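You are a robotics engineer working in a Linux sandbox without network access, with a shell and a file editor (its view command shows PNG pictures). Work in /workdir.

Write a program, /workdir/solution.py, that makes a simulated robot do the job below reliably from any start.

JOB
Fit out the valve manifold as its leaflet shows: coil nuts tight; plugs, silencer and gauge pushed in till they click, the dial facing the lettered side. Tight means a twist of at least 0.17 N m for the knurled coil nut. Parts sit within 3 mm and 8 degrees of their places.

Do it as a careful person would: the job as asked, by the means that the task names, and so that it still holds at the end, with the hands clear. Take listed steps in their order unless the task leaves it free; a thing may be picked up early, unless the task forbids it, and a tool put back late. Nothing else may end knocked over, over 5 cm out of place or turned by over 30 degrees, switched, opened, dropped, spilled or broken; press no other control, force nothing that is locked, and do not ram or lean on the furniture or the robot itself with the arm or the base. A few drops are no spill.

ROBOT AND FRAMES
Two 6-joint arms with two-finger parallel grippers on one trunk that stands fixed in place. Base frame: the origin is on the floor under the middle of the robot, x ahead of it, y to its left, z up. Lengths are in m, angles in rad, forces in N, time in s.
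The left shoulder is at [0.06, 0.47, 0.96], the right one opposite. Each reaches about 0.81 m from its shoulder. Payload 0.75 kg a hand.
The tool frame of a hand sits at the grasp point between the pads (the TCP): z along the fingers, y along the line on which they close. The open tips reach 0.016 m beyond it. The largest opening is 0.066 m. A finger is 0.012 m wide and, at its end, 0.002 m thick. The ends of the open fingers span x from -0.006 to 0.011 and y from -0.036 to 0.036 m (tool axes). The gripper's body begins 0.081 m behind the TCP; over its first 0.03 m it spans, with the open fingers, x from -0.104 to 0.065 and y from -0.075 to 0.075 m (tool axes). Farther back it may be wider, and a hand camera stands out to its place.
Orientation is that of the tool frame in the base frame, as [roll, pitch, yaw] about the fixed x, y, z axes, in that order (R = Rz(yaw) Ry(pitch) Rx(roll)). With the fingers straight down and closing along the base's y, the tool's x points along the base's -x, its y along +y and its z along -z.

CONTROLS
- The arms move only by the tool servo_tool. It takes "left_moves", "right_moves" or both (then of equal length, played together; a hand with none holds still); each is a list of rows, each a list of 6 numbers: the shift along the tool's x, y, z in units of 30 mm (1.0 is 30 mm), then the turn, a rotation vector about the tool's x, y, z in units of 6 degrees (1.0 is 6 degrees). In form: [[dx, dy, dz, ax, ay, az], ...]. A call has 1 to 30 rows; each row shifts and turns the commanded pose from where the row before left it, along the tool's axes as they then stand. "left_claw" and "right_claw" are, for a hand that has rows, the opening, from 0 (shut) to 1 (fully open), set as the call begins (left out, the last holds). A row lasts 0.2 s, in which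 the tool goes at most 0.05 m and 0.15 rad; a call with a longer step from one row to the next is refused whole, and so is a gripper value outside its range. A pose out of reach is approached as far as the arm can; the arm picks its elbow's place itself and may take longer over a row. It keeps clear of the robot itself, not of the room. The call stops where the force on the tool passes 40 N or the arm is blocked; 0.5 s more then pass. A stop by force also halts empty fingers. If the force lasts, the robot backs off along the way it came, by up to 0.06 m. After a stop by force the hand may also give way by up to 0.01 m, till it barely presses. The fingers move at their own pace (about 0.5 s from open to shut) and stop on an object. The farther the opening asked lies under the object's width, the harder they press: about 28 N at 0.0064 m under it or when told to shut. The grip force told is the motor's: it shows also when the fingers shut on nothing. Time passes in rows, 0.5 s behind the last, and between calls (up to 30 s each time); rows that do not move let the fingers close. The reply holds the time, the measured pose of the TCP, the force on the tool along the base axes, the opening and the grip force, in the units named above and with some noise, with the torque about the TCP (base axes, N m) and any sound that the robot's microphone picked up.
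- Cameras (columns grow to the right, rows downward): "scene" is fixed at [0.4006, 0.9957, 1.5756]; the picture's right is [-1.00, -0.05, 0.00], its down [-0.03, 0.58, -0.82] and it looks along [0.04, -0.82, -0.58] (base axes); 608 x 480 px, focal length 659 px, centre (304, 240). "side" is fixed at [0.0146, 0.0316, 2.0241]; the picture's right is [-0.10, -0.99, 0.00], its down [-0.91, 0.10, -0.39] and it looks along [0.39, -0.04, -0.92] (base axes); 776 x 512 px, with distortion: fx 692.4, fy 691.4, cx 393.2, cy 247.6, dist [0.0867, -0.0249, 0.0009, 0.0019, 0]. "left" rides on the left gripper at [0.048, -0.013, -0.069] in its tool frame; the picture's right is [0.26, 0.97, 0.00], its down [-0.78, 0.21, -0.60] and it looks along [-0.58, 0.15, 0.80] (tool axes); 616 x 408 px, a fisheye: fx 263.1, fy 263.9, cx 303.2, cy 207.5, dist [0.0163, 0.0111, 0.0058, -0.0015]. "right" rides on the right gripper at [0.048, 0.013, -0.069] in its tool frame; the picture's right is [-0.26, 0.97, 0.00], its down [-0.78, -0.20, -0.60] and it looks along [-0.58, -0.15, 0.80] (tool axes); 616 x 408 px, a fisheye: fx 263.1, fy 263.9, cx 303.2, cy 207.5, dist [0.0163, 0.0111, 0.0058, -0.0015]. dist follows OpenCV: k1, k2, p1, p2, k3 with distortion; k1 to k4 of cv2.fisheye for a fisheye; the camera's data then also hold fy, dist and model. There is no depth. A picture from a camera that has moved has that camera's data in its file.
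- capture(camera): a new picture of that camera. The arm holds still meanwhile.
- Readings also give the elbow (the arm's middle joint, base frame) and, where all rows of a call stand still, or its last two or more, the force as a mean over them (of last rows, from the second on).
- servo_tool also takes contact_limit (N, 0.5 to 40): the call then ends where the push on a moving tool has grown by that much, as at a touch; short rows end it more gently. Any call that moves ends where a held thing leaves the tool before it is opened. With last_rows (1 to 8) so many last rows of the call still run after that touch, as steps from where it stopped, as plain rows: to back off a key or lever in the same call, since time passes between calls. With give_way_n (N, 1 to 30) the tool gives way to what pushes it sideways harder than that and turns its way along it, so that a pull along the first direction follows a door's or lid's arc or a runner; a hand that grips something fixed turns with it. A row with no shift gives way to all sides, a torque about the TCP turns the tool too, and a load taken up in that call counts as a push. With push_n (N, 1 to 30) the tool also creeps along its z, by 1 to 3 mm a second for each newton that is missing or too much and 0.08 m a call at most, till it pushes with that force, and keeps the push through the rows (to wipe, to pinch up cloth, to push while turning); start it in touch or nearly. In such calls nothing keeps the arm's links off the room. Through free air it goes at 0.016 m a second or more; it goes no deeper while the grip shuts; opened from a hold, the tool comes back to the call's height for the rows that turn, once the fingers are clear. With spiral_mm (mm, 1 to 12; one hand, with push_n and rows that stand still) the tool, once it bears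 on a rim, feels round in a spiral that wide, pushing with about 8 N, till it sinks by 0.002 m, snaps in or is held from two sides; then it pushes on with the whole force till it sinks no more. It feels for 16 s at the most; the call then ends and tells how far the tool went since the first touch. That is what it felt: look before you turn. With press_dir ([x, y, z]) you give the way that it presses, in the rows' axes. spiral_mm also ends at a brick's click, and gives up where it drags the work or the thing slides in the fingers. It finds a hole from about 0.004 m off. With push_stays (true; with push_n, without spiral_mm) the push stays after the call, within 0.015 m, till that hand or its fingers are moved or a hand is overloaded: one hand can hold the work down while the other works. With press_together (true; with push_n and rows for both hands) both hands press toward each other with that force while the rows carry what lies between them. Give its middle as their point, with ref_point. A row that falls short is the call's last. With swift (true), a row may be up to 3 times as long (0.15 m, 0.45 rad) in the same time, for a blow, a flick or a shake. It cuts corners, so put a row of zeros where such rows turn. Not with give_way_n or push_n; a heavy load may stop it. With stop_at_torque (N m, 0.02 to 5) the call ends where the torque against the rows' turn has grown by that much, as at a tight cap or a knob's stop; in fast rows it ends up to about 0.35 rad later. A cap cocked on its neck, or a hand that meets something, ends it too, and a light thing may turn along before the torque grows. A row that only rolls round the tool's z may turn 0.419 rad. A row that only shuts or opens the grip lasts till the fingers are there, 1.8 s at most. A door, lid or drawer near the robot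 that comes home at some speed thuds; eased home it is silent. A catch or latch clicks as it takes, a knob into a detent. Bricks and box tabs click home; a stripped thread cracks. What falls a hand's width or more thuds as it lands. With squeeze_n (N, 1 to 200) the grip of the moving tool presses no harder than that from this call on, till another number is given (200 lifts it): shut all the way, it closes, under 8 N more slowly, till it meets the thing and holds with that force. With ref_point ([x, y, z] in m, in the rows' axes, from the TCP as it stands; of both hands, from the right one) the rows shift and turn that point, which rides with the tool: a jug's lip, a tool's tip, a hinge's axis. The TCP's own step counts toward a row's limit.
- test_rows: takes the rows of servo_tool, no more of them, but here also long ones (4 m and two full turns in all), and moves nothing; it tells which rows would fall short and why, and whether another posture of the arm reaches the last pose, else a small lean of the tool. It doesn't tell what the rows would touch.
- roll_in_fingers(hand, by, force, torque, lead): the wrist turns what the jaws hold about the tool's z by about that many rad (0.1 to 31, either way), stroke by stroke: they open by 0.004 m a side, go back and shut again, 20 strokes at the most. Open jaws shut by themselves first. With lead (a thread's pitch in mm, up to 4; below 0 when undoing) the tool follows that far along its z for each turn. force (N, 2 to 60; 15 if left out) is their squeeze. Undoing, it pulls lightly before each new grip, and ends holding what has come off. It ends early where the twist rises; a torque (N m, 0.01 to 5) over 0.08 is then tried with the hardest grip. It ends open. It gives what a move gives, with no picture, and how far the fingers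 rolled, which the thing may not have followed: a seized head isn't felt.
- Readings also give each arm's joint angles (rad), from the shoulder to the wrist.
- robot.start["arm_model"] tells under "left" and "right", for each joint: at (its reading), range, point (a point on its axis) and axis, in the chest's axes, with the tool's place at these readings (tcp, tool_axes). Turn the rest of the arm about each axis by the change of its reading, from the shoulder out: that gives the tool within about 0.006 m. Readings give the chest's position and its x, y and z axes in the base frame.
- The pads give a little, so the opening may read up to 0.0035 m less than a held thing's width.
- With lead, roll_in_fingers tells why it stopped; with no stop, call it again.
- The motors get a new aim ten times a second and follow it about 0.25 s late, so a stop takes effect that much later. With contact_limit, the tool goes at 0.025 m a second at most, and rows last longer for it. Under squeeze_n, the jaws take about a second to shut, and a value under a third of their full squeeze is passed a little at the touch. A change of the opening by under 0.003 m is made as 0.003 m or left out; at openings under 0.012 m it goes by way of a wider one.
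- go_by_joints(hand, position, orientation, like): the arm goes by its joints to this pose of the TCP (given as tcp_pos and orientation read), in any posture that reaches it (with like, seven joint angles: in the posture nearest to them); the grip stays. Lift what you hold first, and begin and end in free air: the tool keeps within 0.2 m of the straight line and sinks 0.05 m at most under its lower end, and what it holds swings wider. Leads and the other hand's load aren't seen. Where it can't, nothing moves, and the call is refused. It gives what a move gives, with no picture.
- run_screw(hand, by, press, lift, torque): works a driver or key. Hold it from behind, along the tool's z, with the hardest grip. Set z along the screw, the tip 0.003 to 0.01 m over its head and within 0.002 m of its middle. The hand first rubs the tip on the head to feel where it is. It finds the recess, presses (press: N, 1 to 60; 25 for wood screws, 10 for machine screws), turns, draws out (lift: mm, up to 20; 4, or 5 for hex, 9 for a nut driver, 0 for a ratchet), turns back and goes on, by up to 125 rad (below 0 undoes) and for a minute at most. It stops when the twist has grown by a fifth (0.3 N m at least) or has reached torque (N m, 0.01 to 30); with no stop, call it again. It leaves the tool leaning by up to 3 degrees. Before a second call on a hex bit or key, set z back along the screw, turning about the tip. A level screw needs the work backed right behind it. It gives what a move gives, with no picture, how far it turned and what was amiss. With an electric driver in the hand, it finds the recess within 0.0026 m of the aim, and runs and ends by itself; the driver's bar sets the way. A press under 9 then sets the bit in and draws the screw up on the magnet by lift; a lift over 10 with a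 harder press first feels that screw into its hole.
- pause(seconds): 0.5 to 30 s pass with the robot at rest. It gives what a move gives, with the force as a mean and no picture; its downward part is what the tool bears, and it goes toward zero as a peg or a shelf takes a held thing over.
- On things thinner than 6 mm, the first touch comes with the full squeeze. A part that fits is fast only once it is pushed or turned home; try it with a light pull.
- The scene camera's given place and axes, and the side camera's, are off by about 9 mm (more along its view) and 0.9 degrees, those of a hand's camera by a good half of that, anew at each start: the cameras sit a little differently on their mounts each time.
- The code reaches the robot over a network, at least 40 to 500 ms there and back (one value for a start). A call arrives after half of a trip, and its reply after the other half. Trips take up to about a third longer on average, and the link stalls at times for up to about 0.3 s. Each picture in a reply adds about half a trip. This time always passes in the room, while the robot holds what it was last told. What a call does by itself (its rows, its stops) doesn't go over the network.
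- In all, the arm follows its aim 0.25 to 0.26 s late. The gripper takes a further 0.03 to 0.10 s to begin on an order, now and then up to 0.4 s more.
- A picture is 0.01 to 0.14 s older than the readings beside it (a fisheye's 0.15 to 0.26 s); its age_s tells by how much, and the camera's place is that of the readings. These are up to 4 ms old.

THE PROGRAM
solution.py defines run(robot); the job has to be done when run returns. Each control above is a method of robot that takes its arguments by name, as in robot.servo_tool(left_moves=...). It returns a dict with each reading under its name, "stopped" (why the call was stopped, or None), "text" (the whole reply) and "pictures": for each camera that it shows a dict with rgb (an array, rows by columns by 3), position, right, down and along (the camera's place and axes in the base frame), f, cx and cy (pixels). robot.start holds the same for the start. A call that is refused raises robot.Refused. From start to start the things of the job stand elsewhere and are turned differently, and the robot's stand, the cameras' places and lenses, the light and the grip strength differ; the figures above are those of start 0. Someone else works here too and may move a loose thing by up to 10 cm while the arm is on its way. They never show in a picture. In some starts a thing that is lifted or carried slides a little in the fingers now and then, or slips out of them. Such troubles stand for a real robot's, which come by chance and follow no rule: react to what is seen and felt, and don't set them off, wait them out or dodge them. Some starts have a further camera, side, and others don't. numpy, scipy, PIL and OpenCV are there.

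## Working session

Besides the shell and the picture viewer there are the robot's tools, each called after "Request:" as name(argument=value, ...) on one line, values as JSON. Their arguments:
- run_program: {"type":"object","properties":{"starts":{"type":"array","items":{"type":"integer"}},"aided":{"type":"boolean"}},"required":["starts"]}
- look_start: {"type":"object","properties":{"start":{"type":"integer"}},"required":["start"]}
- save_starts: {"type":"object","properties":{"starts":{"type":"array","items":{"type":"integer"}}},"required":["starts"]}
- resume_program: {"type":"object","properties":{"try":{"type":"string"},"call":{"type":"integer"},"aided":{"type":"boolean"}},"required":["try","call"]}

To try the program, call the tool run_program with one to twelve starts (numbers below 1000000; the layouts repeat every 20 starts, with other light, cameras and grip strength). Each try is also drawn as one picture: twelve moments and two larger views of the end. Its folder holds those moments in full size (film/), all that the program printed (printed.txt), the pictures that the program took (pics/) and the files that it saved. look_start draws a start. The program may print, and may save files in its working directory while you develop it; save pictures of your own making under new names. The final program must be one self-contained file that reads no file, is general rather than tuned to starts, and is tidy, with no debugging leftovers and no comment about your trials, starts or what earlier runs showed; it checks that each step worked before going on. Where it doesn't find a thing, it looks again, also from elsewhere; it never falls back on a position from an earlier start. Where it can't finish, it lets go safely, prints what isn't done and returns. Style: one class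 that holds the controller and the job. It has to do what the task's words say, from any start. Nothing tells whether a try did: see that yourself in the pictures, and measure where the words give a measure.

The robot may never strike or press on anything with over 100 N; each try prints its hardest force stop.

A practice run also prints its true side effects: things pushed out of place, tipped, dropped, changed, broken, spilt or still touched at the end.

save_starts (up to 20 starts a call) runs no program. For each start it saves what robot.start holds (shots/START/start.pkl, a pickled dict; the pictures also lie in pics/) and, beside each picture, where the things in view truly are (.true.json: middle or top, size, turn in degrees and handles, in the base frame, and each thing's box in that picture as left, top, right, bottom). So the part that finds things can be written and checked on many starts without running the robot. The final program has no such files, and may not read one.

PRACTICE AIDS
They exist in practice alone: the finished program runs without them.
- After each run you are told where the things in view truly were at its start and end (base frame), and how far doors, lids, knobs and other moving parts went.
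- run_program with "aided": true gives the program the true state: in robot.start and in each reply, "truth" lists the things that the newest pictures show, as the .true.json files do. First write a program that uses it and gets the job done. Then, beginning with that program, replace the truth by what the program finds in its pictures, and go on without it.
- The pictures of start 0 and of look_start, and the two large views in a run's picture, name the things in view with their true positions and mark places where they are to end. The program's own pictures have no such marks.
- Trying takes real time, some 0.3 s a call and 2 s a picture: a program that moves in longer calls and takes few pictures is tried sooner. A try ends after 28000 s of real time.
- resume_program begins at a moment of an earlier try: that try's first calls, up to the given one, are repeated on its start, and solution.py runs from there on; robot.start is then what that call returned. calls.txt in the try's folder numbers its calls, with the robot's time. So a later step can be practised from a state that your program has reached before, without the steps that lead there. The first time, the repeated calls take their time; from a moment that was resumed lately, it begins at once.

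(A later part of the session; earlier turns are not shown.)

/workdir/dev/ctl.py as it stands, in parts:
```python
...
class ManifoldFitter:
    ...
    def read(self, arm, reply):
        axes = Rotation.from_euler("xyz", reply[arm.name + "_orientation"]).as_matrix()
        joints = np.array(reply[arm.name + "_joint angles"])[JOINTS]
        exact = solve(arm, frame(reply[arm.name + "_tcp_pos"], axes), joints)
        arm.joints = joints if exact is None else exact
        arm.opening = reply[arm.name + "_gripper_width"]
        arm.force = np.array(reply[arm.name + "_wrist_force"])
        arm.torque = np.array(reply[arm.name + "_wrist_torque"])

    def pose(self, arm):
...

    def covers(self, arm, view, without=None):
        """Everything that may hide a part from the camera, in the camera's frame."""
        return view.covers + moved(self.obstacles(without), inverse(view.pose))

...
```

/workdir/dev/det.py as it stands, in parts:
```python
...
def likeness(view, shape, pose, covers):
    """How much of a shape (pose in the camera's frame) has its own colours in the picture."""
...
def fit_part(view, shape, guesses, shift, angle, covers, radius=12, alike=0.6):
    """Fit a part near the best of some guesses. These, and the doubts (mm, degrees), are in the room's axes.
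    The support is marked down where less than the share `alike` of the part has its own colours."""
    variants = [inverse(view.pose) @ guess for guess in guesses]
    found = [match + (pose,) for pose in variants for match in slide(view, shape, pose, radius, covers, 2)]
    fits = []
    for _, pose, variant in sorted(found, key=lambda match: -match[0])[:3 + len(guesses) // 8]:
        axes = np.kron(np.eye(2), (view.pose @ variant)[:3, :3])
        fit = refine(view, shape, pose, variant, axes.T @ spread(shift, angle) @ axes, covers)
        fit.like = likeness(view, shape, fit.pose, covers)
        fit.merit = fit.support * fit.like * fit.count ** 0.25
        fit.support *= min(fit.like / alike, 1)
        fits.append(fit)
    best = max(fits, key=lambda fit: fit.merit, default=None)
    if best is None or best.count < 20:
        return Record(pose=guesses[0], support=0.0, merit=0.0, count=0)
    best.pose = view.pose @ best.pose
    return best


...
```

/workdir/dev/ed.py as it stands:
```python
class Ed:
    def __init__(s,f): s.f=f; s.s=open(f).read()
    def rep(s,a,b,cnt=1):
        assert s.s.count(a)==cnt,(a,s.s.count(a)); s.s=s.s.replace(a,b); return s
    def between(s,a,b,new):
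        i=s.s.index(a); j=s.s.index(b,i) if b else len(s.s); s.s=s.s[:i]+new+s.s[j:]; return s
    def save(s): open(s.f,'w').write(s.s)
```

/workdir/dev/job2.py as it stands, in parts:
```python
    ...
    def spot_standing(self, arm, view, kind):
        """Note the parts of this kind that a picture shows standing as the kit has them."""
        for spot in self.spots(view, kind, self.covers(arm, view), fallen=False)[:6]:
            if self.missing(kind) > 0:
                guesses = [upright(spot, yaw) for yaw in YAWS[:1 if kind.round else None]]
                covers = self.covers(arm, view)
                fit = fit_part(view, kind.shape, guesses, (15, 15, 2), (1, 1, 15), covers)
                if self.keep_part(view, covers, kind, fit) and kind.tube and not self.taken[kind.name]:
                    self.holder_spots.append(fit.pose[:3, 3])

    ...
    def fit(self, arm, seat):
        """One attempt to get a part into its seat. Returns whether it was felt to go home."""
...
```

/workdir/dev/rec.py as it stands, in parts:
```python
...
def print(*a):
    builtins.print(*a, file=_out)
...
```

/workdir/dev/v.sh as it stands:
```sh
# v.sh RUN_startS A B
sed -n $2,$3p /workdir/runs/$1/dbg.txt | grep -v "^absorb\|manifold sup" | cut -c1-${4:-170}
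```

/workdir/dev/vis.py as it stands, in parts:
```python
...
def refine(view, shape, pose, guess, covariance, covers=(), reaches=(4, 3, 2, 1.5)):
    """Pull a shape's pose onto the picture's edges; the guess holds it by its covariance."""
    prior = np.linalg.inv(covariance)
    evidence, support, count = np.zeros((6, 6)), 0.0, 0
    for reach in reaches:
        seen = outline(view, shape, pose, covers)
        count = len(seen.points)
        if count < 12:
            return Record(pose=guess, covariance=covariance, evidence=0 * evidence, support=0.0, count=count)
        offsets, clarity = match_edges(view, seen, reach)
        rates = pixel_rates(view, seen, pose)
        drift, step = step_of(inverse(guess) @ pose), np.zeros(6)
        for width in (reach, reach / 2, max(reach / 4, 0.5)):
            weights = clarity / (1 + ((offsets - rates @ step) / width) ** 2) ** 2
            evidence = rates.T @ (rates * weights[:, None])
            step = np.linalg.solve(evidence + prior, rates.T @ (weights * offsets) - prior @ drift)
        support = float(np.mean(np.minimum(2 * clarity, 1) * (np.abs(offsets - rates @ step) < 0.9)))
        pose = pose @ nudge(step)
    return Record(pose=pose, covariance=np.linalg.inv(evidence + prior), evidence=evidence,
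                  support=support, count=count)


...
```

```bash
cd /workdir/dev; python3 - <<'E'
from ed import Ed
Ed('vis.py').rep('evidence, support, count = np.zeros((6, 6)), 0.0, 0','evidence, support, count = np.zeros((6, 6)), 0.0, 0').rep('covariance=covariance, evidence=0 * evidence, support','covariance=covariance, support').rep('''covariance=np.linalg.inv(evidence + prior), evidence=evidence,
                  support=support, count=count)''','''covariance=np.linalg.inv(evidence + prior), support=support, count=count)''').rep('''    evidence, support, count = np.zeros((6, 6)), 0.0, 0
''','').save()
Ed('ctl.py').rep('''        arm.torque = np.array(reply[arm.name + "_wrist_torque"])
''','').rep('def covers(self, arm, view, without=None)','def covers(self, view, without=None)').save()
s=open('job2.py').read(); print(s.count('self.covers(arm, view')); open('job2.py','w').write(s.replace('self.covers(arm, view','self.covers(view'))
E
grep -n "self.covers(" job1.py job2.py ctl.py; grep -n "def spot_standing" -A10 job2.py; grep -n "spot_standing(" job2.py; sh v.sh 046_start91 270 440 150
```

```text
6
job2.py:51:        for spot in self.spots(view, kind, self.covers(view), fallen=False)[:6]:
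job2.py:54:                covers = self.covers(view)
job2.py:73:            covers, missing = self.covers(view), self.missing(kind)
job2.py:100:                    for spot in self.spots(view, kind, self.covers(view), fallen=True)[:3]:
job2.py:112:        covers = self.covers(view, part)
job2.py:150:            covers = self.covers(view)
49:    def spot_standing(self, arm, view, kind):
50-        """Note the parts of this kind that a picture shows standing as the kit has them."""
51-        for spot in self.spots(view, kind, self.covers(view), fallen=False)[:6]:
52-            if self.missing(kind) > 0:
53-                guesses = [upright(spot, yaw) for yaw in YAWS[:1 if kind.round else None]]
54-                covers = self.covers(view)
55-                fit = fit_part(view, kind.shape, guesses, (15, 15, 2), (1, 1, 15), covers)
56-                if self.keep_part(view, covers, kind, fit) and kind.tube and not self.taken[kind.name]:
57-                    self.holder_spots.append(fit.pose[:3, 3])
58-
59-    def peer_at(self, arm, top, yaws, leans):
49:    def spot_standing(self, arm, view, kind):
75:                self.spot_standing(arm, view, kind)
98:                        self.spot_standing(arm, view, other)
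fit038 coil nut sup 0.95 0.95 155 [491.62 129.76 750.55] [   0.08   -0.52 -178.84]
 #117[249] l servo 7  p [492.  131.3 770.6] F [-1  0  4] w 38.1 g 0 Tz -0.05 
fit039 coil nut sup 0.86 0.98 155 [492.08 129.99 751.37] [   0.08   -0.4  -179.85]
   pick miss [-0.09 -1.18  0.38  0.13 -0.21 -0.22]
   pick miss [-0.09 -1.18  0.38  0.13 -0.21 -0.22]
 #119[251] l servo 4 claw=0.00 p [492.1 130.9 770.1] F [-2  0  7] w 22.1 g 31 Tz 0.01 
 #120[252] l servo 5  p [492.6 130.9 813.8] F [ 0  0 -6] w 22.1 g 31 Tz -0.03 
 #121[259] l servo 27  p [427.1  51.9 873.8] F [ 2 -3  5] w 22.1 g 31 Tz -0.02 
fit040 held coil nut sup 0.81 0.99 112 [426.96  51.85 854.86] [  0.49  -0.09 -45.34]
   held change [-0.17 -0.32 -0.18  0.05  0.34  0.  ]
   line [ 0.26  1.95 30.3 ]
 #123[261] l servo 4  p [427.4  50.5 865.3] F [ 2 -3  4] w 22.1 g 31 Tz 0.02 
   at [ 0.62  0.45 21.71]
fit042 held coil nut sup 0.85 0.99 112 [427.26  50.34 846.47] [  0.24  -0.46 -45.77]
   held change [ 0.   -0.02  0.03 -0.01 -0.13  0.  ]
   line [ 0.6   0.38 21.7 ]
 #125[263] l servo 3  p [427.6  50.7 858.8] F [-8  8  1] w 22.1 g 31 Tz 0.02 
   at [ 0.56  0.53 14.98]
 #126[265] l servo 5  p [429.7  50.4 854.1] F [ 6 -6 17] w 22.1 g 32 Tz -0.01 
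   at [ 2.9   0.12 10.3 ]
 #127[269] l servo 8 stop_at_torque=0.15 p [422.2  43.8 853.6] F [-5  0  9] w 22.2 g 31 Tz 0.07 
 #128[270] l servo 5  p [426.8  50.1 853.1] F [-10   8  -4] w 22.1 g 31 Tz 0.02 
   at [0.38 0.39 9.27]
 #129[272] l servo 3  p [426.2  52.9 855.3] F [ 2 -5 -4] w 22.1 g 31 Tz -0.01 
   at [-0.35  3.52 11.57]
 #130[272] l servo 2  p [427.3  54.5 855.5] F [ 4 -6 -2] w 22.1 g 31 Tz 0.03 
 #131[274] l servo 2 claw=0.58 p [427.3  54.5 855.5] F [-1  2 -1] w 38.1 g 0 Tz -0.03 
 #132[278] l servo 15  p [428.2  55.8 856.5] F [0 2 0] w 38.1 g 0 Tz -0.02 
 #133[279] l servo 4  p [428.3  51.  847.9] F [ 14 -14  -1] w 38.1 g 0 Tz 0.00 
 #134[280] l servo 2 claw=0.00 p [429.   50.4 848.2] F [ 11 -12   3] w 15.7 g 31 Tz -0.01 
fitting the coil nut 1: the coil nut isn't on its thread
 #135[282] l servo 2 claw=0.48 p [429.   50.4 848.2] F [ 1 -1  0] w 31.7 g 0 Tz -0.02 
 #136[284] l servo 5  p [427.7  52.2 890.1] F [ 1  0 -6] w 31.7 g 0 Tz 0.00 
fit045 seated coil nut sup 0.76 0.93 170 [423.9   55.85 833.45] [-36.49  -1.44  -0.87]
SEATED coil nut 1 [ -1.71   5.2    6.92 -36.41  -1.18  -0.07]
   reverse False
 #138[290] l servo 23 claw=1.00 p [398.   50.2 900.9] F [  7 -10  -2] w 65.6 g 0 Tz 0.01 
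fit047 seated coil nut sup 0.75 0.96 176 [422.43  55.82 832.53] [-42.05  -9.02  -2.98]
SEATED coil nut 1 [ -4.63   4.84   8.23 -42.08  -9.53  -2.34]
   reverse False
 #140[294] l servo 8 claw=1.00 p [407.6  27.5 897.6] F [-12  20  -2] w 65.6 g 0 Tz -0.08 
fit049 seated coil nut sup 0.82 1.0 154 [422.8   53.06 834.41] [-46.06  -6.25  -2.04]
SEATED coil nut 1 [ -4.44   1.94   9.81 -46.14  -6.65  -1.47]
   reverse False
 #142[301] l servo 17 claw=1.00 p [407.6  74.7 899. ] F [  9 -11  -1] w 65.6 g 0 Tz 0.00 
fit051 seated coil nut sup 0.62 0.94 160 [424.64  58.38 831.64] [-27.21 -22.64   0.14]
SEATED coil nut 1 [ -2.12   8.17   6.31 -27.45 -22.85   0.71]
   reverse False
 #144[303] l servo 4 claw=1.00 p [366.6 117.9 937.4] F [10 -9 -2] w 65.6 g 0 Tz -0.01 
 #146[308] l servo 12 claw=1.00 p [328.2 -31.  819.6] F [ 2 -4  4] w 65.6 g 0 Tz -0.01 
 #148[315] l servo 18 claw=1.00 p [471.9 236.8 936. ] F [10 -7 -1] w 65.6 g 0 Tz 0.02 
 #150[318] l servo 7 claw=1.00 p [343.8 173.1 937.4] F [ 8 -8  0] w 65.6 g 0 Tz -0.02 
 #152[320] l servo 7 claw=1.00 p [373.2 292.4 935.5] F [ 9 -6 -1] w 65.6 g 0 Tz 0.02 
 #154[328] l servo 20 claw=1.00 p [318.1 -89.2 817.7] F [ 2 -3  4] w 65.6 g 0 Tz 0.04 
 #156[333] l servo 12 claw=1.00 p [325.7 -19.6 820.8] F [ 1 -3  3] w 65.6 g 0 Tz 0.01 
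 #158[338] l servo 18 claw=1.00 p [331.9 208.8 823.2] F [ 1 -2  5] w 65.6 g 0 Tz -0.02 
 #160[342] l servo 13 claw=1.00 p [550.  212.8 930.7] F [-13   7  -1] w 65.6 g 0 Tz 0.04 
 #162[345] l servo 6 claw=1.00 p [482.6 109.8 936.4] F [-11  11  -2] w 65.6 g 0 Tz -0.03 
 #164[347] l servo 8 claw=1.00 p [373.5 202.2 898.7] F [ 8 -8 -2] w 65.6 g 0 Tz 0.03 
 #166[350] l servo 7 claw=1.00 p [449.1 317.1 896.4] F [-10   3  -2] w 65.6 g 0 Tz -0.03 
 #168[352] l servo 6 claw=1.00 p [347.6 258.8 895.8] F [10 -6 -2] w 65.6 g 0 Tz -0.03 
 #170[359] l servo 18 claw=1.00 p [313.5 -72.6 819.7] F [ 2 -2  4] w 65.6 g 0 Tz 0.03 
 #172[365] l servo 24 claw=1.00 p [348.8 374.4 895.2] F [10 -3 -3] w 65.6 g 0 Tz 0.02 
 #174[368] l servo 9 claw=1.00 p [527.1 295.  893.9] F [-13   5  -2] w 65.6 g 0 Tz -0.01 
 #176[371] l servo 6 claw=1.00 p [475.7 196.3 896.2] F [-9  7 -1] w 65.6 g 0 Tz 0.01 
 #178[378] l servo 16 claw=1.00 p [352.1  64.  916.7] F [  7 -11  -1] w 65.6 g 0 Tz 0.08 
 #180[380] l servo 8 claw=1.00 p [473.2 176.7 913.1] F [-10   7  -2] w 65.6 g 0 Tz -0.04 
plan True  6.44 [ 0.   -0.    0.02  0.    3.14  0.  ] [0.49 0.2  0.75] 0 -> [0.43 0.05 0.83] 0
 #182[389] l servo 30 claw=0.58 p [489.9 198.  797. ] F [2 0 4] w 37.6 g 0 Tz -0.03 
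fit052 coil nut sup 0.94 0.98 155 [490.99 195.56 750.35] [   0.05   -0.32 -149.19]
 #184[392] l servo 7  p [489.1 195.3 768.4] F [-2  2  4] w 37.6 g 0 Tz -0.01 
fit053 coil nut sup 0.82 0.99 155 [491.66 196.36 751.5 ] [  -0.16   -0.29 -149.47]
   pick miss [-2.82 -0.3   2.71  0.46  0.02  0.05]
   pick miss [-2.82 -0.3   2.71  0.46  0.02  0.05]
 #186[394] l servo 4 claw=0.00 p [489.1 195.2 768.1] F [-11   7   5] w 23.7 g 31 Tz 0.02 
 #187[396] l servo 5  p [489.1 195.3 811.6] F [-1  1 -7] w 23.7 g 31 Tz 0.02 
 #188[401] l servo 24  p [428.   47.2 869.4] F [ 3 -3  4] w 23.7 g 31 Tz -0.01 
fit054 held coil nut sup 0.64 0.99 135 [425.99  48.81 852.07] [  0.11  -0.24 -45.65]
   held change [ 0.38 -0.18 -0.78  0.03 -0.38  0.  ]
   line [-0.85 -1.16 27.23]
 #190[403] l servo 3  p [429.4  46.8 866.9] F [ 2 -4  7] w 23.7 g 31 Tz 0.03 
   at [ 0.63 -1.66 24.52]
fit056 held coil nut sup 0.67 0.99 135 [427.47  48.27 849.43] [ -0.08  -0.6  -45.55]
   held change [ 0.02 -0.02 -0.04 -0.01  0.01 -0.  ]
   line [ 0.71 -1.49 24.44]
 #192[405] l servo 3  p [431.   46.8 863.5] F [ 2 -3  6] w 23.7 g 31 Tz -0.01 
   at [ 2.25 -1.5  21.03]
fit058 held coil nut sup 0.83 0.99 135 [428.58  48.75 846.66] [  0.76   2.17 -45.65]
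   held change [-0.66  0.05  0.58  0.12  2.92 -0.04]
   line [ 1.5  -1.01 21.37]
 #194[408] l servo 4  p [429.4  47.4 863.3] F [ 13 -15   5] w 23.5 g 31 Tz -0.01 
   at [ 0.47 -1.05 20.98]
fitting the coil nut 1: something is in the coil nut's way
 #195[409] l servo 5  p [428.3  50.4 892.9] F [-1  0 -7] w 23.5 g 31 Tz 0.02 
 #196[419] l servo 14  p [424.9 257.9 794.2] F [2 0 3] w 23.5 g 31 Tz -0.04 
fit060 held coil nut sup 0.88 0.99 132 [422.81 258.64 777.15] [ -0.38  -0.11 -29.79]
   held change [ 0.06  0.   -0.05  0.05  0.24 -0.  ]
 #198[422] l servo 10  p [424.9 255.6 768. ] F [-2  3 16] w 23.4 g 30 Tz 0.02 
   at [ 1.32 -1.04  2.74]
 #199[424] l servo 2 claw=0.60 p [424.8 255.2 768.2] F [0 0 1] w 39.4 g 0 Tz 0.00 
 #200[426] l servo 5  p [423.7 255.6 804.4] F [-1  0 -7] w 39.4 g 0 Tz 0.05 
fit062 seated coil nut sup 0.0  0 [428.16  49.95 836.93] [11.36 -0.23 -0.48]
SEATED coil nut 1 [ 0.03 -0.1   9.   12.   -0.    0.  ]
   reverse False
 #202[430] l servo 15 claw=1.00 p [397.3  52.1 898.2] F [-6 11  1] w 65.9 g 0 Tz 0.03 
fit064 seated coil nut sup 0.21 0.3 133 [428.15  48.24 839.97] [-0.35 44.87 -0.85]
SEATED coil nut 1 [ 0.74 -2.77 15.5  -0.76 44.7  -0.21]
   reverse False
 #204[434] l servo 8 claw=1.00 p [407.5  24.5 898.3] F [-11  19  -3] w 65.9 g 0 Tz -0.10 
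fit066 seated coil nut sup 0.16 0.42 159 [423.5   54.19 842.16] [-34.5  -11.05  -3.07]
SEATED coil nut 1 [ -4.02   3.4   17.34 -34.54 -11.4   -2.42]
   reverse False
 #206[440] l servo 17 claw=1.00 p [408.8  75.5 901. ] F [ 10 -10  -2] w 65.9 g 0 Tz 0.02 
fit068 seated coil nut sup 0.05 0.3 156 [427.38  54.05 829.44] [-34.5   -0.65  -0.66]
SEATED coil nut 1 [  0.27   3.97   4.42 -34.84  -0.95  -0.33]
   reverse False
 #208[445] l servo 11 claw=1.00 p [344.1 302.  939.9] F [ 8 -6 -2] w 65.9 g 0 Tz -0.01 
 #210[448] l servo 9 claw=1.00 p [423.6 256.5 821.7] F [ 3 -1  3] w 65.9 g 0 Tz -0.02 
fit069 coil nut sup 0.88 0.99 156 [423.55 255.81 749.48] [-1.16 -0.46  2.99]
spot coil nut [423.55 255.81 749.48] 1.24 0.88 0.99 156
 #212[452] l servo 7 claw=1.00 p [473.  236.  933.7] F [ 0  0 -5] w 65.9 g 0 Tz 0.05 
 #214[455] l servo 7 claw=1.00 p [345.5 173.1 937.1] F [ 9 -7  0] w 65.9 g 0 Tz -0.03 
 #216[460] l servo 11 claw=1.00 p [419.5  74.4 860.8] F [ 1 -1  5] w 65.9 g 0 Tz 0.01 
fit070 coil nut sup 0.8 0.98 170 [418.53  74.87 809.64] [-111.62   70.02   10.6 ]
spot coil nut [418.53  74.87 809.64] 131.36 0.8 0.98 170
plan False  148.5 [ 0.01 -0.    0.01  0.   -1.31  0.  ] [0.42 0.07 0.81] 131 -> [0.57 0.25 0.76] 90
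 #218[487] l servo 16 claw=0.58 p [423.7  84.8 849.9] F [ 2 -2  5] w 38.1 g 0 Tz -0.13 
fit071 coil nut sup 0.0  0 [418.53  74.87 809.64] [-118.93  -80.45  -53.75]
 #220[490] l servo 9  p [421.3  84.9 815.4] F [ 2 -2  4] w 38.1 g 0 Tz -0.14 
fit072 coil nut sup 0.0  0 [418.53  74.87 809.64] [-118.93  -80.45  -53.75]
   pick miss [-0.78 -1.11 -1.73  0.22 -0.27 -0.17]
   pick miss [-0.78 -1.11 -1.73  0.22 -0.27 -0.17]
 #222[492] l servo 4 claw=0.00 p [420.8  83.2 814.8] F [-2  0  4] w 29.1 g 31 Tz 0.01 
fitting the coil nut 1: the coil nut isn't where it was
 #223[493] l servo 2 claw=0.68 p [421.1  83.5 814.8] F [ 3 -4  1] w 45.1 g 0 Tz -0.07 
 #224[495] l servo 5  p [420.5  84.9 858.1] F [-1  0 -6] w 45.1 g 0 Tz 0.11 
 #225[499] l servo 16 claw=1.00 p [358.1 141.5 938.9] F [ 9 -9 -1] w 65.9 g 0 Tz 0.04 
 #227[503] l servo 10 claw=1.00 p [420.2  77.4 860.8] F [ 0 -2  5] w 65.9 g 0 Tz 0.01 
fit073 coil nut sup 0.79 0.99 168 [418.39  75.39 809.92] [-81.01 114.57  32.37]
spot coil nut [418.39  75.39 809.92] 135.85 0.79 0.99 168
plan False  71.86 [ 0.01  0.    0.02 -0.   -2.53 -0.  ] [0.42 0.09 0.8 ] 44 -> [0.57 0.26 0.75] 0
 #229[532] l servo 30 claw=0.58 p [413.4  79.  850.9] F [ 0 -1  4] w 38.1 g 0 Tz 0.08 
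fit074 coil nut sup 0.76 0.99 86 [422.66  84.96 795.25] [ 14.61 -48.24  91.82]
 #231[535] l servo 10  p [418.4  79.6 811.9] F [-1  3  6] w 38.1 g 0 Tz 0.10 
fit075 coil nut sup 0.89 1.0 80 [423.37  85.25 795.36] [ 12.96 -47.44  93.17]
```

```bash
cd /workdir/dev; python3 - <<'E'
from ed import Ed
Ed('job2.py').rep('def spot_standing(self, arm, view, kind)','def spot_standing(self, view, kind)').rep('self.spot_standing(arm, view, kind)','self.spot_standing(view, kind)').rep('self.spot_standing(arm, view, other)','self.spot_standing(view, other)').save()
Ed('det.py').rep('''        fit.like = likeness(view, shape, fit.pose, covers)
        fit.merit = fit.support * fit.like * fit.count ** 0.25
        fit.support *= min(fit.like / alike, 1)
''','''        like = likeness(view, shape, fit.pose, covers)
        fit.merit = fit.support * like * fit.count ** 0.25
        fit.support *= min(like / alike, 1)
''').save()
E
cat > t27.py <<'E'
import re,glob,numpy as np,sys
rows=[]
for d in sorted(sum([glob.glob('/workdir/runs/%s_start*'%r) for r in sys.argv[1:]],[])):
    L=open(d+'/dbg.txt').read().split('\n')
    for i,l in enumerate(L):
        if 'stop_at_torque=0.15' in l and (L[i-1].startswith('   at') or L[i-2].startswith('   at')) and 'claw' not in L[i-1]:
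            at=lambda l:[float(x) for x in re.findall(r'-?\d+\.?\d*',l)]
            k=i-1 if L[i-1].startswith('   at') else i-2
            a0=at(L[k]); pz=lambda l:float(re.search(r'p \[([^\]]*)\]',l).group(1).split()[2])
            z0=pz(L[k-1]); z1=pz(l); pulls=[]; j=i+1
            while j<len(L)-1 and L[j+1].startswith('   at') and len(pulls)<2: pulls.append(at(L[j+1])[2]); j+=2
            rest=L[j:j+8]
            out='ok' if any('stop_at_torque' in x for x in rest[2:]) and any('claw=0.00' in x for x in rest) else 'OFF' if any("isn't on" in x for x in rest) else 'retry' if any(x.startswith('fit') for x in rest[:4]) else '?'
            rows.append((out,d.split('/')[-1],i,np.hypot(*a0[:2]),a0[2],a0[2]+z1-z0,pulls,'torque grew' in l))
for o in ('OFF','retry','?'):
    for r in rows:
        if r[0]==o: print(r[0],r[1],r[2],'xy %.1f h0 %.1f h1 %.1f'%r[3:6],r[6],r[7])
ok=[r for r in rows if r[0]=='ok']; print(len(ok))
for k in (3,4,5): print(np.percentile([r[k] for r in ok],[0,5,25,50,75,95,100]).round(1))
print(np.percentile([r[6][0] for r in ok],[0,5,25,50,75,95,100]).round(1))
for r in ok:
    if r[6][0]>7.5: print(r[0],r[1],r[2],'xy %.1f h0 %.1f h1 %.1f'%r[3:6],r[6],r[7])
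E
python3 t27.py 040 041 045 046
```

```text
OFF 040_start58 710 xy 2.0 h0 10.4 h1 10.5 [11.87] False
OFF 041_start75 285 xy 2.9 h0 9.7 h1 10.1 [11.92] False
OFF 041_start76 369 xy 3.2 h0 9.5 h1 7.4 [10.72] False
OFF 045_start85 291 xy 2.6 h0 10.3 h1 10.6 [10.39, 12.35] False
OFF 046_start91 293 xy 2.9 h0 10.3 h1 9.8 [9.27, 11.57] False
retry 040_start9 626 xy 3.5 h0 9.4 h1 9.2 [16.96] False
retry 041_start76 497 xy 2.9 h0 9.3 h1 8.5 [12.33] False
retry 045_start80 451 xy 0.4 h0 9.3 h1 8.5 [9.46, 12.65] False
retry 045_start80 473 xy 0.5 h0 9.7 h1 8.8 [11.86] False
retry 045_start81 395 xy 0.4 h0 10.1 h1 9.1 [9.75, 12.56] False
retry 045_start81 417 xy 0.5 h0 9.3 h1 8.5 [10.61, 14.38] False
retry 045_start82 386 xy 3.7 h0 10.0 h1 7.5 [10.82, 14.66] False
retry 045_start82 409 xy 1.9 h0 9.9 h1 7.1 [12.02, 19.28] False
retry 045_start82 432 xy 2.9 h0 8.7 h1 2.4 [15.46] True
retry 045_start83 287 xy 2.4 h0 10.4 h1 9.8 [11.35, 20.55] False
retry 045_start85 378 xy 2.7 h0 9.6 h1 9.3 [11.54, 16.58] False
retry 045_start90 300 xy 1.2 h0 10.1 h1 9.2 [9.51, 12.97] False
retry 046_start100 322 xy 2.6 h0 10.1 h1 10.3 [14.44] False
retry 046_start91 478 xy 3.1 h0 10.4 h1 9.8 [16.55] False
retry 046_start95 466 xy 0.2 h0 9.3 h1 7.9 [10.8, 14.91] False
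146
[0.  0.2 0.4 0.6 1.1 2.3 3.7]
[ 2.7  7.9  9.1  9.6  9.8 10.3 10.8]
[ 1.1  5.4  7.1  8.   8.5  9.2 10. ]
[ 0.2  5.9  7.7  8.2  8.8  9.9 12.6]
ok 040_start1 334 xy 0.7 h0 9.1 h1 7.9 [8.18] False
ok 040_start16 448 xy 1.3 h0 9.8 h1 8.0 [7.86] False
ok 040_start16 529 xy 0.9 h0 10.1 h1 8.7 [9.0] False
ok 040_start16 629 xy 0.1 h0 9.6 h1 8.6 [8.64] False
ok 040_start2 302 xy 1.1 h0 9.8 h1 8.3 [8.44] False
ok 040_start2 495 xy 2.7 h0 9.1 h1 7.4 [8.18] False
ok 040_start23 326 xy 1.1 h0 9.7 h1 8.1 [8.12] False
ok 040_start23 413 xy 0.5 h0 10.0 h1 6.4 [8.17] False
ok 040_start23 576 xy 0.3 h0 9.6 h1 8.4 [9.09] False
ok 040_start27 435 xy 1.3 h0 10.0 h1 8.9 [8.92] False
ok 040_start27 506 xy 0.5 h0 9.1 h1 8.2 [8.21] False
ok 040_start27 579 xy 0.0 h0 9.1 h1 7.3 [7.82] False
ok 040_start31 385 xy 0.3 h0 9.7 h1 8.5 [8.63] False
ok 040_start31 569 xy 0.6 h0 8.9 h1 7.8 [7.66] False
ok 040_start4 356 xy 0.7 h0 9.7 h1 7.8 [8.1] False
ok 040_start4 432 xy 1.4 h0 9.2 h1 8.4 [8.6] False
ok 040_start40 386 xy 0.7 h0 9.4 h1 8.0 [8.19] False
ok 040_start40 493 xy 0.5 h0 9.8 h1 8.6 [9.6] False
ok 040_start40 565 xy 0.6 h0 9.6 h1 8.8 [8.88] False
ok 040_start58 820 xy 1.1 h0 10.2 h1 8.1 [8.4] False
ok 040_start6 410 xy 1.4 h0 9.8 h1 9.0 [9.25] False
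ok 040_start6 629 xy 2.6 h0 10.3 h1 9.7 [10.38] False
ok 040_start6 700 xy 0.9 h0 9.7 h1 7.5 [7.76] False
ok 040_start62 363 xy 0.9 h0 9.6 h1 8.5 [8.64] False
ok 040_start62 497 xy 0.3 h0 8.3 h1 7.8 [8.08] False
ok 041_start67 298 xy 0.4 h0 9.8 h1 7.8 [7.88] False
ok 041_start67 382 xy 0.4 h0 10.2 h1 8.5 [9.58] False
ok 041_start67 454 xy 1.2 h0 9.8 h1 8.0 [8.1] False
ok 041_start68 292 xy 1.0 h0 9.6 h1 8.5 [8.73] False
ok 041_start68 374 xy 0.3 h0 9.7 h1 8.1 [8.33] False
ok 041_start68 452 xy 2.4 h0 9.9 h1 10.0 [9.94] False
ok 041_start69 338 xy 0.7 h0 9.7 h1 8.5 [8.76] False
ok 041_start69 416 xy 1.0 h0 10.1 h1 6.2 [7.91] False
ok 041_start69 488 xy 0.3 h0 7.8 h1 7.1 [9.74] False
ok 041_start70 283 xy 0.5 h0 9.7 h1 8.6 [9.02] False
ok 041_start70 356 xy 1.4 h0 9.8 h1 6.9 [7.74] False
ok 041_start71 290 xy 0.5 h0 9.1 h1 7.9 [8.33] False
ok 041_start71 364 xy 1.1 h0 9.3 h1 8.1 [8.38] False
ok 041_start71 437 xy 0.7 h0 8.4 h1 7.5 [7.72] False
ok 041_start72 293 xy 1.0 h0 9.7 h1 9.1 [9.25] False
ok 041_start72 383 xy 0.2 h0 9.7 h1 8.7 [9.06] False
ok 041_start72 456 xy 2.9 h0 9.9 h1 9.0 [9.28] False
ok 041_start73 282 xy 0.7 h0 9.3 h1 8.2 [8.56] False
ok 041_start73 358 xy 0.4 h0 9.7 h1 8.6 [8.84] False
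ok 041_start73 447 xy 1.2 h0 9.5 h1 8.8 [8.9] False
ok 041_start74 318 xy 0.9 h0 9.4 h1 8.3 [8.61] False
ok 041_start74 396 xy 0.6 h0 8.9 h1 8.0 [8.2] False
ok 041_start74 467 xy 0.3 h0 9.6 h1 8.6 [9.09] False
ok 041_start75 360 xy 0.4 h0 10.8 h1 9.9 [10.44] False
ok 041_start75 433 xy 0.6 h0 10.0 h1 8.4 [8.64] False
ok 041_start75 586 xy 0.8 h0 10.3 h1 9.0 [9.24] False
ok 041_start76 291 xy 1.1 h0 9.7 h1 8.4 [8.59] False
ok 041_start77 315 xy 0.3 h0 9.2 h1 8.4 [8.48] False
ok 041_start77 391 xy 1.3 h0 10.0 h1 8.3 [8.53] False
ok 041_start77 468 xy 0.4 h0 8.5 h1 7.4 [7.56] False
ok 041_start78 297 xy 0.7 h0 8.9 h1 7.5 [7.7] False
ok 041_start78 387 xy 0.3 h0 9.1 h1 8.4 [8.52] False
ok 041_start78 462 xy 2.5 h0 9.8 h1 9.2 [9.16] False
ok 045_start79 301 xy 0.8 h0 9.4 h1 7.7 [8.1] False
ok 045_start79 470 xy 0.2 h0 9.6 h1 8.0 [8.26] False
ok 045_start80 290 xy 0.2 h0 9.9 h1 8.4 [8.41] False
ok 045_start80 495 xy 0.6 h0 8.9 h1 8.1 [8.32] False
ok 045_start81 311 xy 0.5 h0 9.7 h1 8.4 [8.55] False
ok 045_start81 439 xy 0.9 h0 8.1 h1 7.2 [8.08] False
ok 045_start81 508 xy 0.6 h0 9.1 h1 7.6 [7.97] False
ok 045_start82 312 xy 0.8 h0 9.7 h1 7.8 [8.1] False
ok 045_start82 532 xy 0.8 h0 9.1 h1 7.8 [8.91] False
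ok 045_start83 317 xy 0.6 h0 10.1 h1 9.0 [9.18, 11.46] False
ok 045_start83 419 xy 0.9 h0 9.4 h1 8.3 [8.43] False
ok 045_start84 475 xy 0.4 h0 9.8 h1 8.0 [8.19] False
ok 045_start85 422 xy 0.5 h0 9.2 h1 8.2 [8.3] False
ok 045_start85 546 xy 0.2 h0 9.6 h1 9.3 [11.49, 13.94] False
ok 045_start85 622 xy 0.7 h0 9.6 h1 8.0 [8.06] False
ok 045_start86 290 xy 0.8 h0 9.6 h1 7.8 [7.98] False
ok 045_start86 364 xy 1.1 h0 9.5 h1 8.0 [8.23] False
ok 045_start87 318 xy 0.7 h0 9.8 h1 8.4 [8.38] False
ok 045_start87 393 xy 0.4 h0 10.6 h1 8.6 [9.05, 9.05] False
ok 045_start87 476 xy 0.4 h0 10.7 h1 6.8 [8.38] False
ok 045_start88 319 xy 1.3 h0 10.1 h1 8.8 [9.0] False
ok 045_start88 422 xy 0.2 h0 9.2 h1 7.6 [7.86] False
ok 045_start88 493 xy 0.5 h0 10.1 h1 9.0 [12.33, 13.54] False
ok 045_start89 295 xy 1.1 h0 9.3 h1 7.4 [7.76] False
ok 045_start89 373 xy 1.3 h0 9.9 h1 8.5 [8.9] False
ok 045_start89 449 xy 0.4 h0 9.2 h1 7.5 [7.72] False
ok 045_start90 401 xy 0.5 h0 9.3 h1 7.7 [7.78] False
ok 045_start90 499 xy 1.1 h0 10.2 h1 9.9 [12.55, 12.63] False
ok 046_start100 343 xy 0.2 h0 9.6 h1 7.8 [7.84] False
ok 046_start101 311 xy 0.4 h0 9.8 h1 8.7 [8.93] False
ok 046_start101 387 xy 1.3 h0 8.6 h1 7.2 [8.77] False
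ok 046_start101 462 xy 1.3 h0 9.8 h1 9.2 [9.37, 9.56] False
ok 046_start102 288 xy 0.5 h0 10.0 h1 7.6 [7.67] False
ok 046_start102 372 xy 0.4 h0 10.4 h1 8.4 [8.51] False
ok 046_start102 445 xy 0.5 h0 9.4 h1 8.7 [8.88] False
ok 046_start91 499 xy 0.3 h0 9.2 h1 8.4 [8.07] False
ok 046_start91 601 xy 1.6 h0 10.8 h1 9.2 [10.81, 11.02] False
ok 046_start91 720 xy 0.3 h0 9.2 h1 7.9 [7.93] False
ok 046_start92 307 xy 0.6 h0 9.5 h1 8.2 [8.32] False
ok 046_start92 409 xy 0.7 h0 8.3 h1 7.7 [7.88] False
ok 046_start92 490 xy 0.9 h0 10.1 h1 8.8 [8.58] False
ok 046_start93 312 xy 0.8 h0 9.7 h1 8.0 [8.22] False
ok 046_start93 390 xy 0.4 h0 9.8 h1 8.4 [8.64] False
ok 046_start93 473 xy 3.1 h0 9.4 h1 8.5 [8.81] False
ok 046_start94 297 xy 0.8 h0 9.3 h1 7.9 [8.13] False
ok 046_start94 371 xy 0.2 h0 9.6 h1 8.4 [8.98] False
ok 046_start94 444 xy 0.4 h0 8.7 h1 7.6 [9.61, 9.9] False
ok 046_start95 312 xy 0.7 h0 9.2 h1 7.9 [7.91] False
ok 046_start95 489 xy 1.1 h0 7.9 h1 6.7 [7.62] False
ok 046_start96 315 xy 0.6 h0 10.1 h1 8.1 [8.3] False
ok 046_start96 398 xy 0.2 h0 9.7 h1 8.2 [8.2] False
ok 046_start97 303 xy 0.3 h0 9.8 h1 8.1 [8.43] False
ok 046_start97 464 xy 0.6 h0 9.4 h1 8.0 [8.15] False
ok 046_start98 305 xy 0.4 h0 9.6 h1 8.6 [8.89] False
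ok 046_start98 380 xy 0.8 h0 9.8 h1 8.9 [9.98, 11.67] False
ok 046_start98 457 xy 0.2 h0 9.3 h1 7.0 [7.67] False
ok 046_start99 308 xy 0.3 h0 8.9 h1 7.8 [7.87] False
```

```bash
cd /workdir/dev; ls; wc -l *.py | tail -50; grep -n "def " job2.py
```

```text
a10.py
a2.py
a3.py
a4.py
a5.py
a6.py
a7.py
a8.py
a9.py
armerr.pkl
armerr.py
armerr2.py
b.py
b2.py
ba0.py
core.py
ctl.py
ctl_c12.py
dbg.py
det.py
devtools.py
drop.py
e1.py
e2.py
e3.py
e4.py
ed.py
explib.py
final.py
final_solution.py
fing0.py
fing1.py
fitm.py
fitp.py
fitp_left.pkl
fitp_right.pkl
gd.py
geo.py
job1.py
job2.py
job2_c12.py
k.sh
kin.py
m0.pkl
mk.sh
mont.py
old
pb.sh
pic.py
rec.py
res.sh
sh.sh
sum.sh
t1.py
t10.py
t11.py
t12.py
t13.py
t14.py
t15.py
t16.py
t17.py
t18.py
t19.py
t2.py
t20.py
t21.py
t22.py
t23.py
t24.py
t25.py
t26.py
t27.py
t3.py
t4.py
t5.py
t6.py
t7.py
t8.py
t9.py
tau.pkl
tq.py
tq2.py
tr.sh
v.sh
vis.py
vis_c12.py
x1.py
x2.py
x3.py
x4.py
x5.py
xd.py
xh.py
xp.py
xt.py
zoom.py
   279 geo.py
   136 job1.py
   592 job2.py
   589 job2_c12.py
   135 kin.py
    14 mont.py
    14 pic.py
    20 rec.py
    18 t1.py
    25 t10.py
    15 t11.py
    10 t12.py
    14 t13.py
    15 t14.py
     9 t15.py
    17 t16.py
    32 t17.py
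    16 t18.py
    18 t19.py
    24 t2.py
    29 t20.py
    19 t21.py
     7 t22.py
    19 t23.py
    16 t24.py
    22 t25.py
    23 t26.py
    22 t27.py
    27 t3.py
    20 t4.py
    12 t5.py
    18 t6.py
    25 t7.py
    13 t8.py
    16 t9.py
     8 tq.py
     7 tq2.py
   221 vis.py
   223 vis_c12.py
    60 x1.py
    32 x2.py
    30 x3.py
    53 x4.py
    23 x5.py
    41 xd.py
    27 xh.py
    19 xp.py
     4 xt.py
    15 zoom.py
  7212 total
4:    def missing(self, kind):
8:    def lose(self, part):
13:    def surface(self, point):
22:    def spots(self, view, kind, covers, fallen):
36:    def keep_part(self, view, covers, kind, fit, examined=False):
49:    def spot_standing(self, view, kind):
59:    def peer_at(self, arm, top, yaws, leans):
69:    def spot_fallen(self, arm, kind, spot):
84:    def find_part(self, arm, kind):
109:    def sight_part(self, arm, part):
125:    def sight_held(self, arm, view):
141:    def sight_seat(self, arm, seat):
169:    def ease(self, arm, tool, opening, obstacles, least_gap=1.5 * MM):
180:    def costing(self, arm, part, least_gap=1.5 * MM):
184:        def ease(tool, opening):
191:    def take(self, arm, part, plan):
223:    def rise(self, arm, height=45 * MM):
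226:    def held_from(self, arm, place):
230:    def hold_at(self, arm, place, height, free=False):
239:    def holds_fast(self, arm, place, lift=10 * MM):
244:    def release(self, arm):
252:    def free_places(self, arm, kind, rest, obstacles):
263:    def put_down(self, arm, place):
275:    def let_go(self, arm):
287:    def recover(self):
294:    def persist(self, name, step, *arguments, tries=3):
308:    def line_up(self, arm, turned):
332:    def press(self, arm, force, **options):
343:    def roll(self, arm, angle, pace=0.4, **options):
350:    def slip_on(self, arm, place):
358:    def centre_on(self, arm, point):
364:    def screw_on(self, arm, place):
393:    def in_port(self, arm, place):
398:    def push_in(self, arm, place, home):
418:    def plan_step(self, arm, ease, part, seat, places, spare=14 * MM):
432:    def way_stations(self, arm, ease, part, seat):
444:    def plan_fit(self, arm, part, seat):
460:    def fit(self, arm, seat):
498:    def check(self, arm, seat, done):
510:    def fill(self, seat):
527:    def first_sights(self):
540:    def find_work(self):
550:    def bring(self, station):
557:    def fit_out(self):
566:    def fit_all(self):
574:    def put_back(self):
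578:    def stand_clear(self):
582:    def work(self):
```

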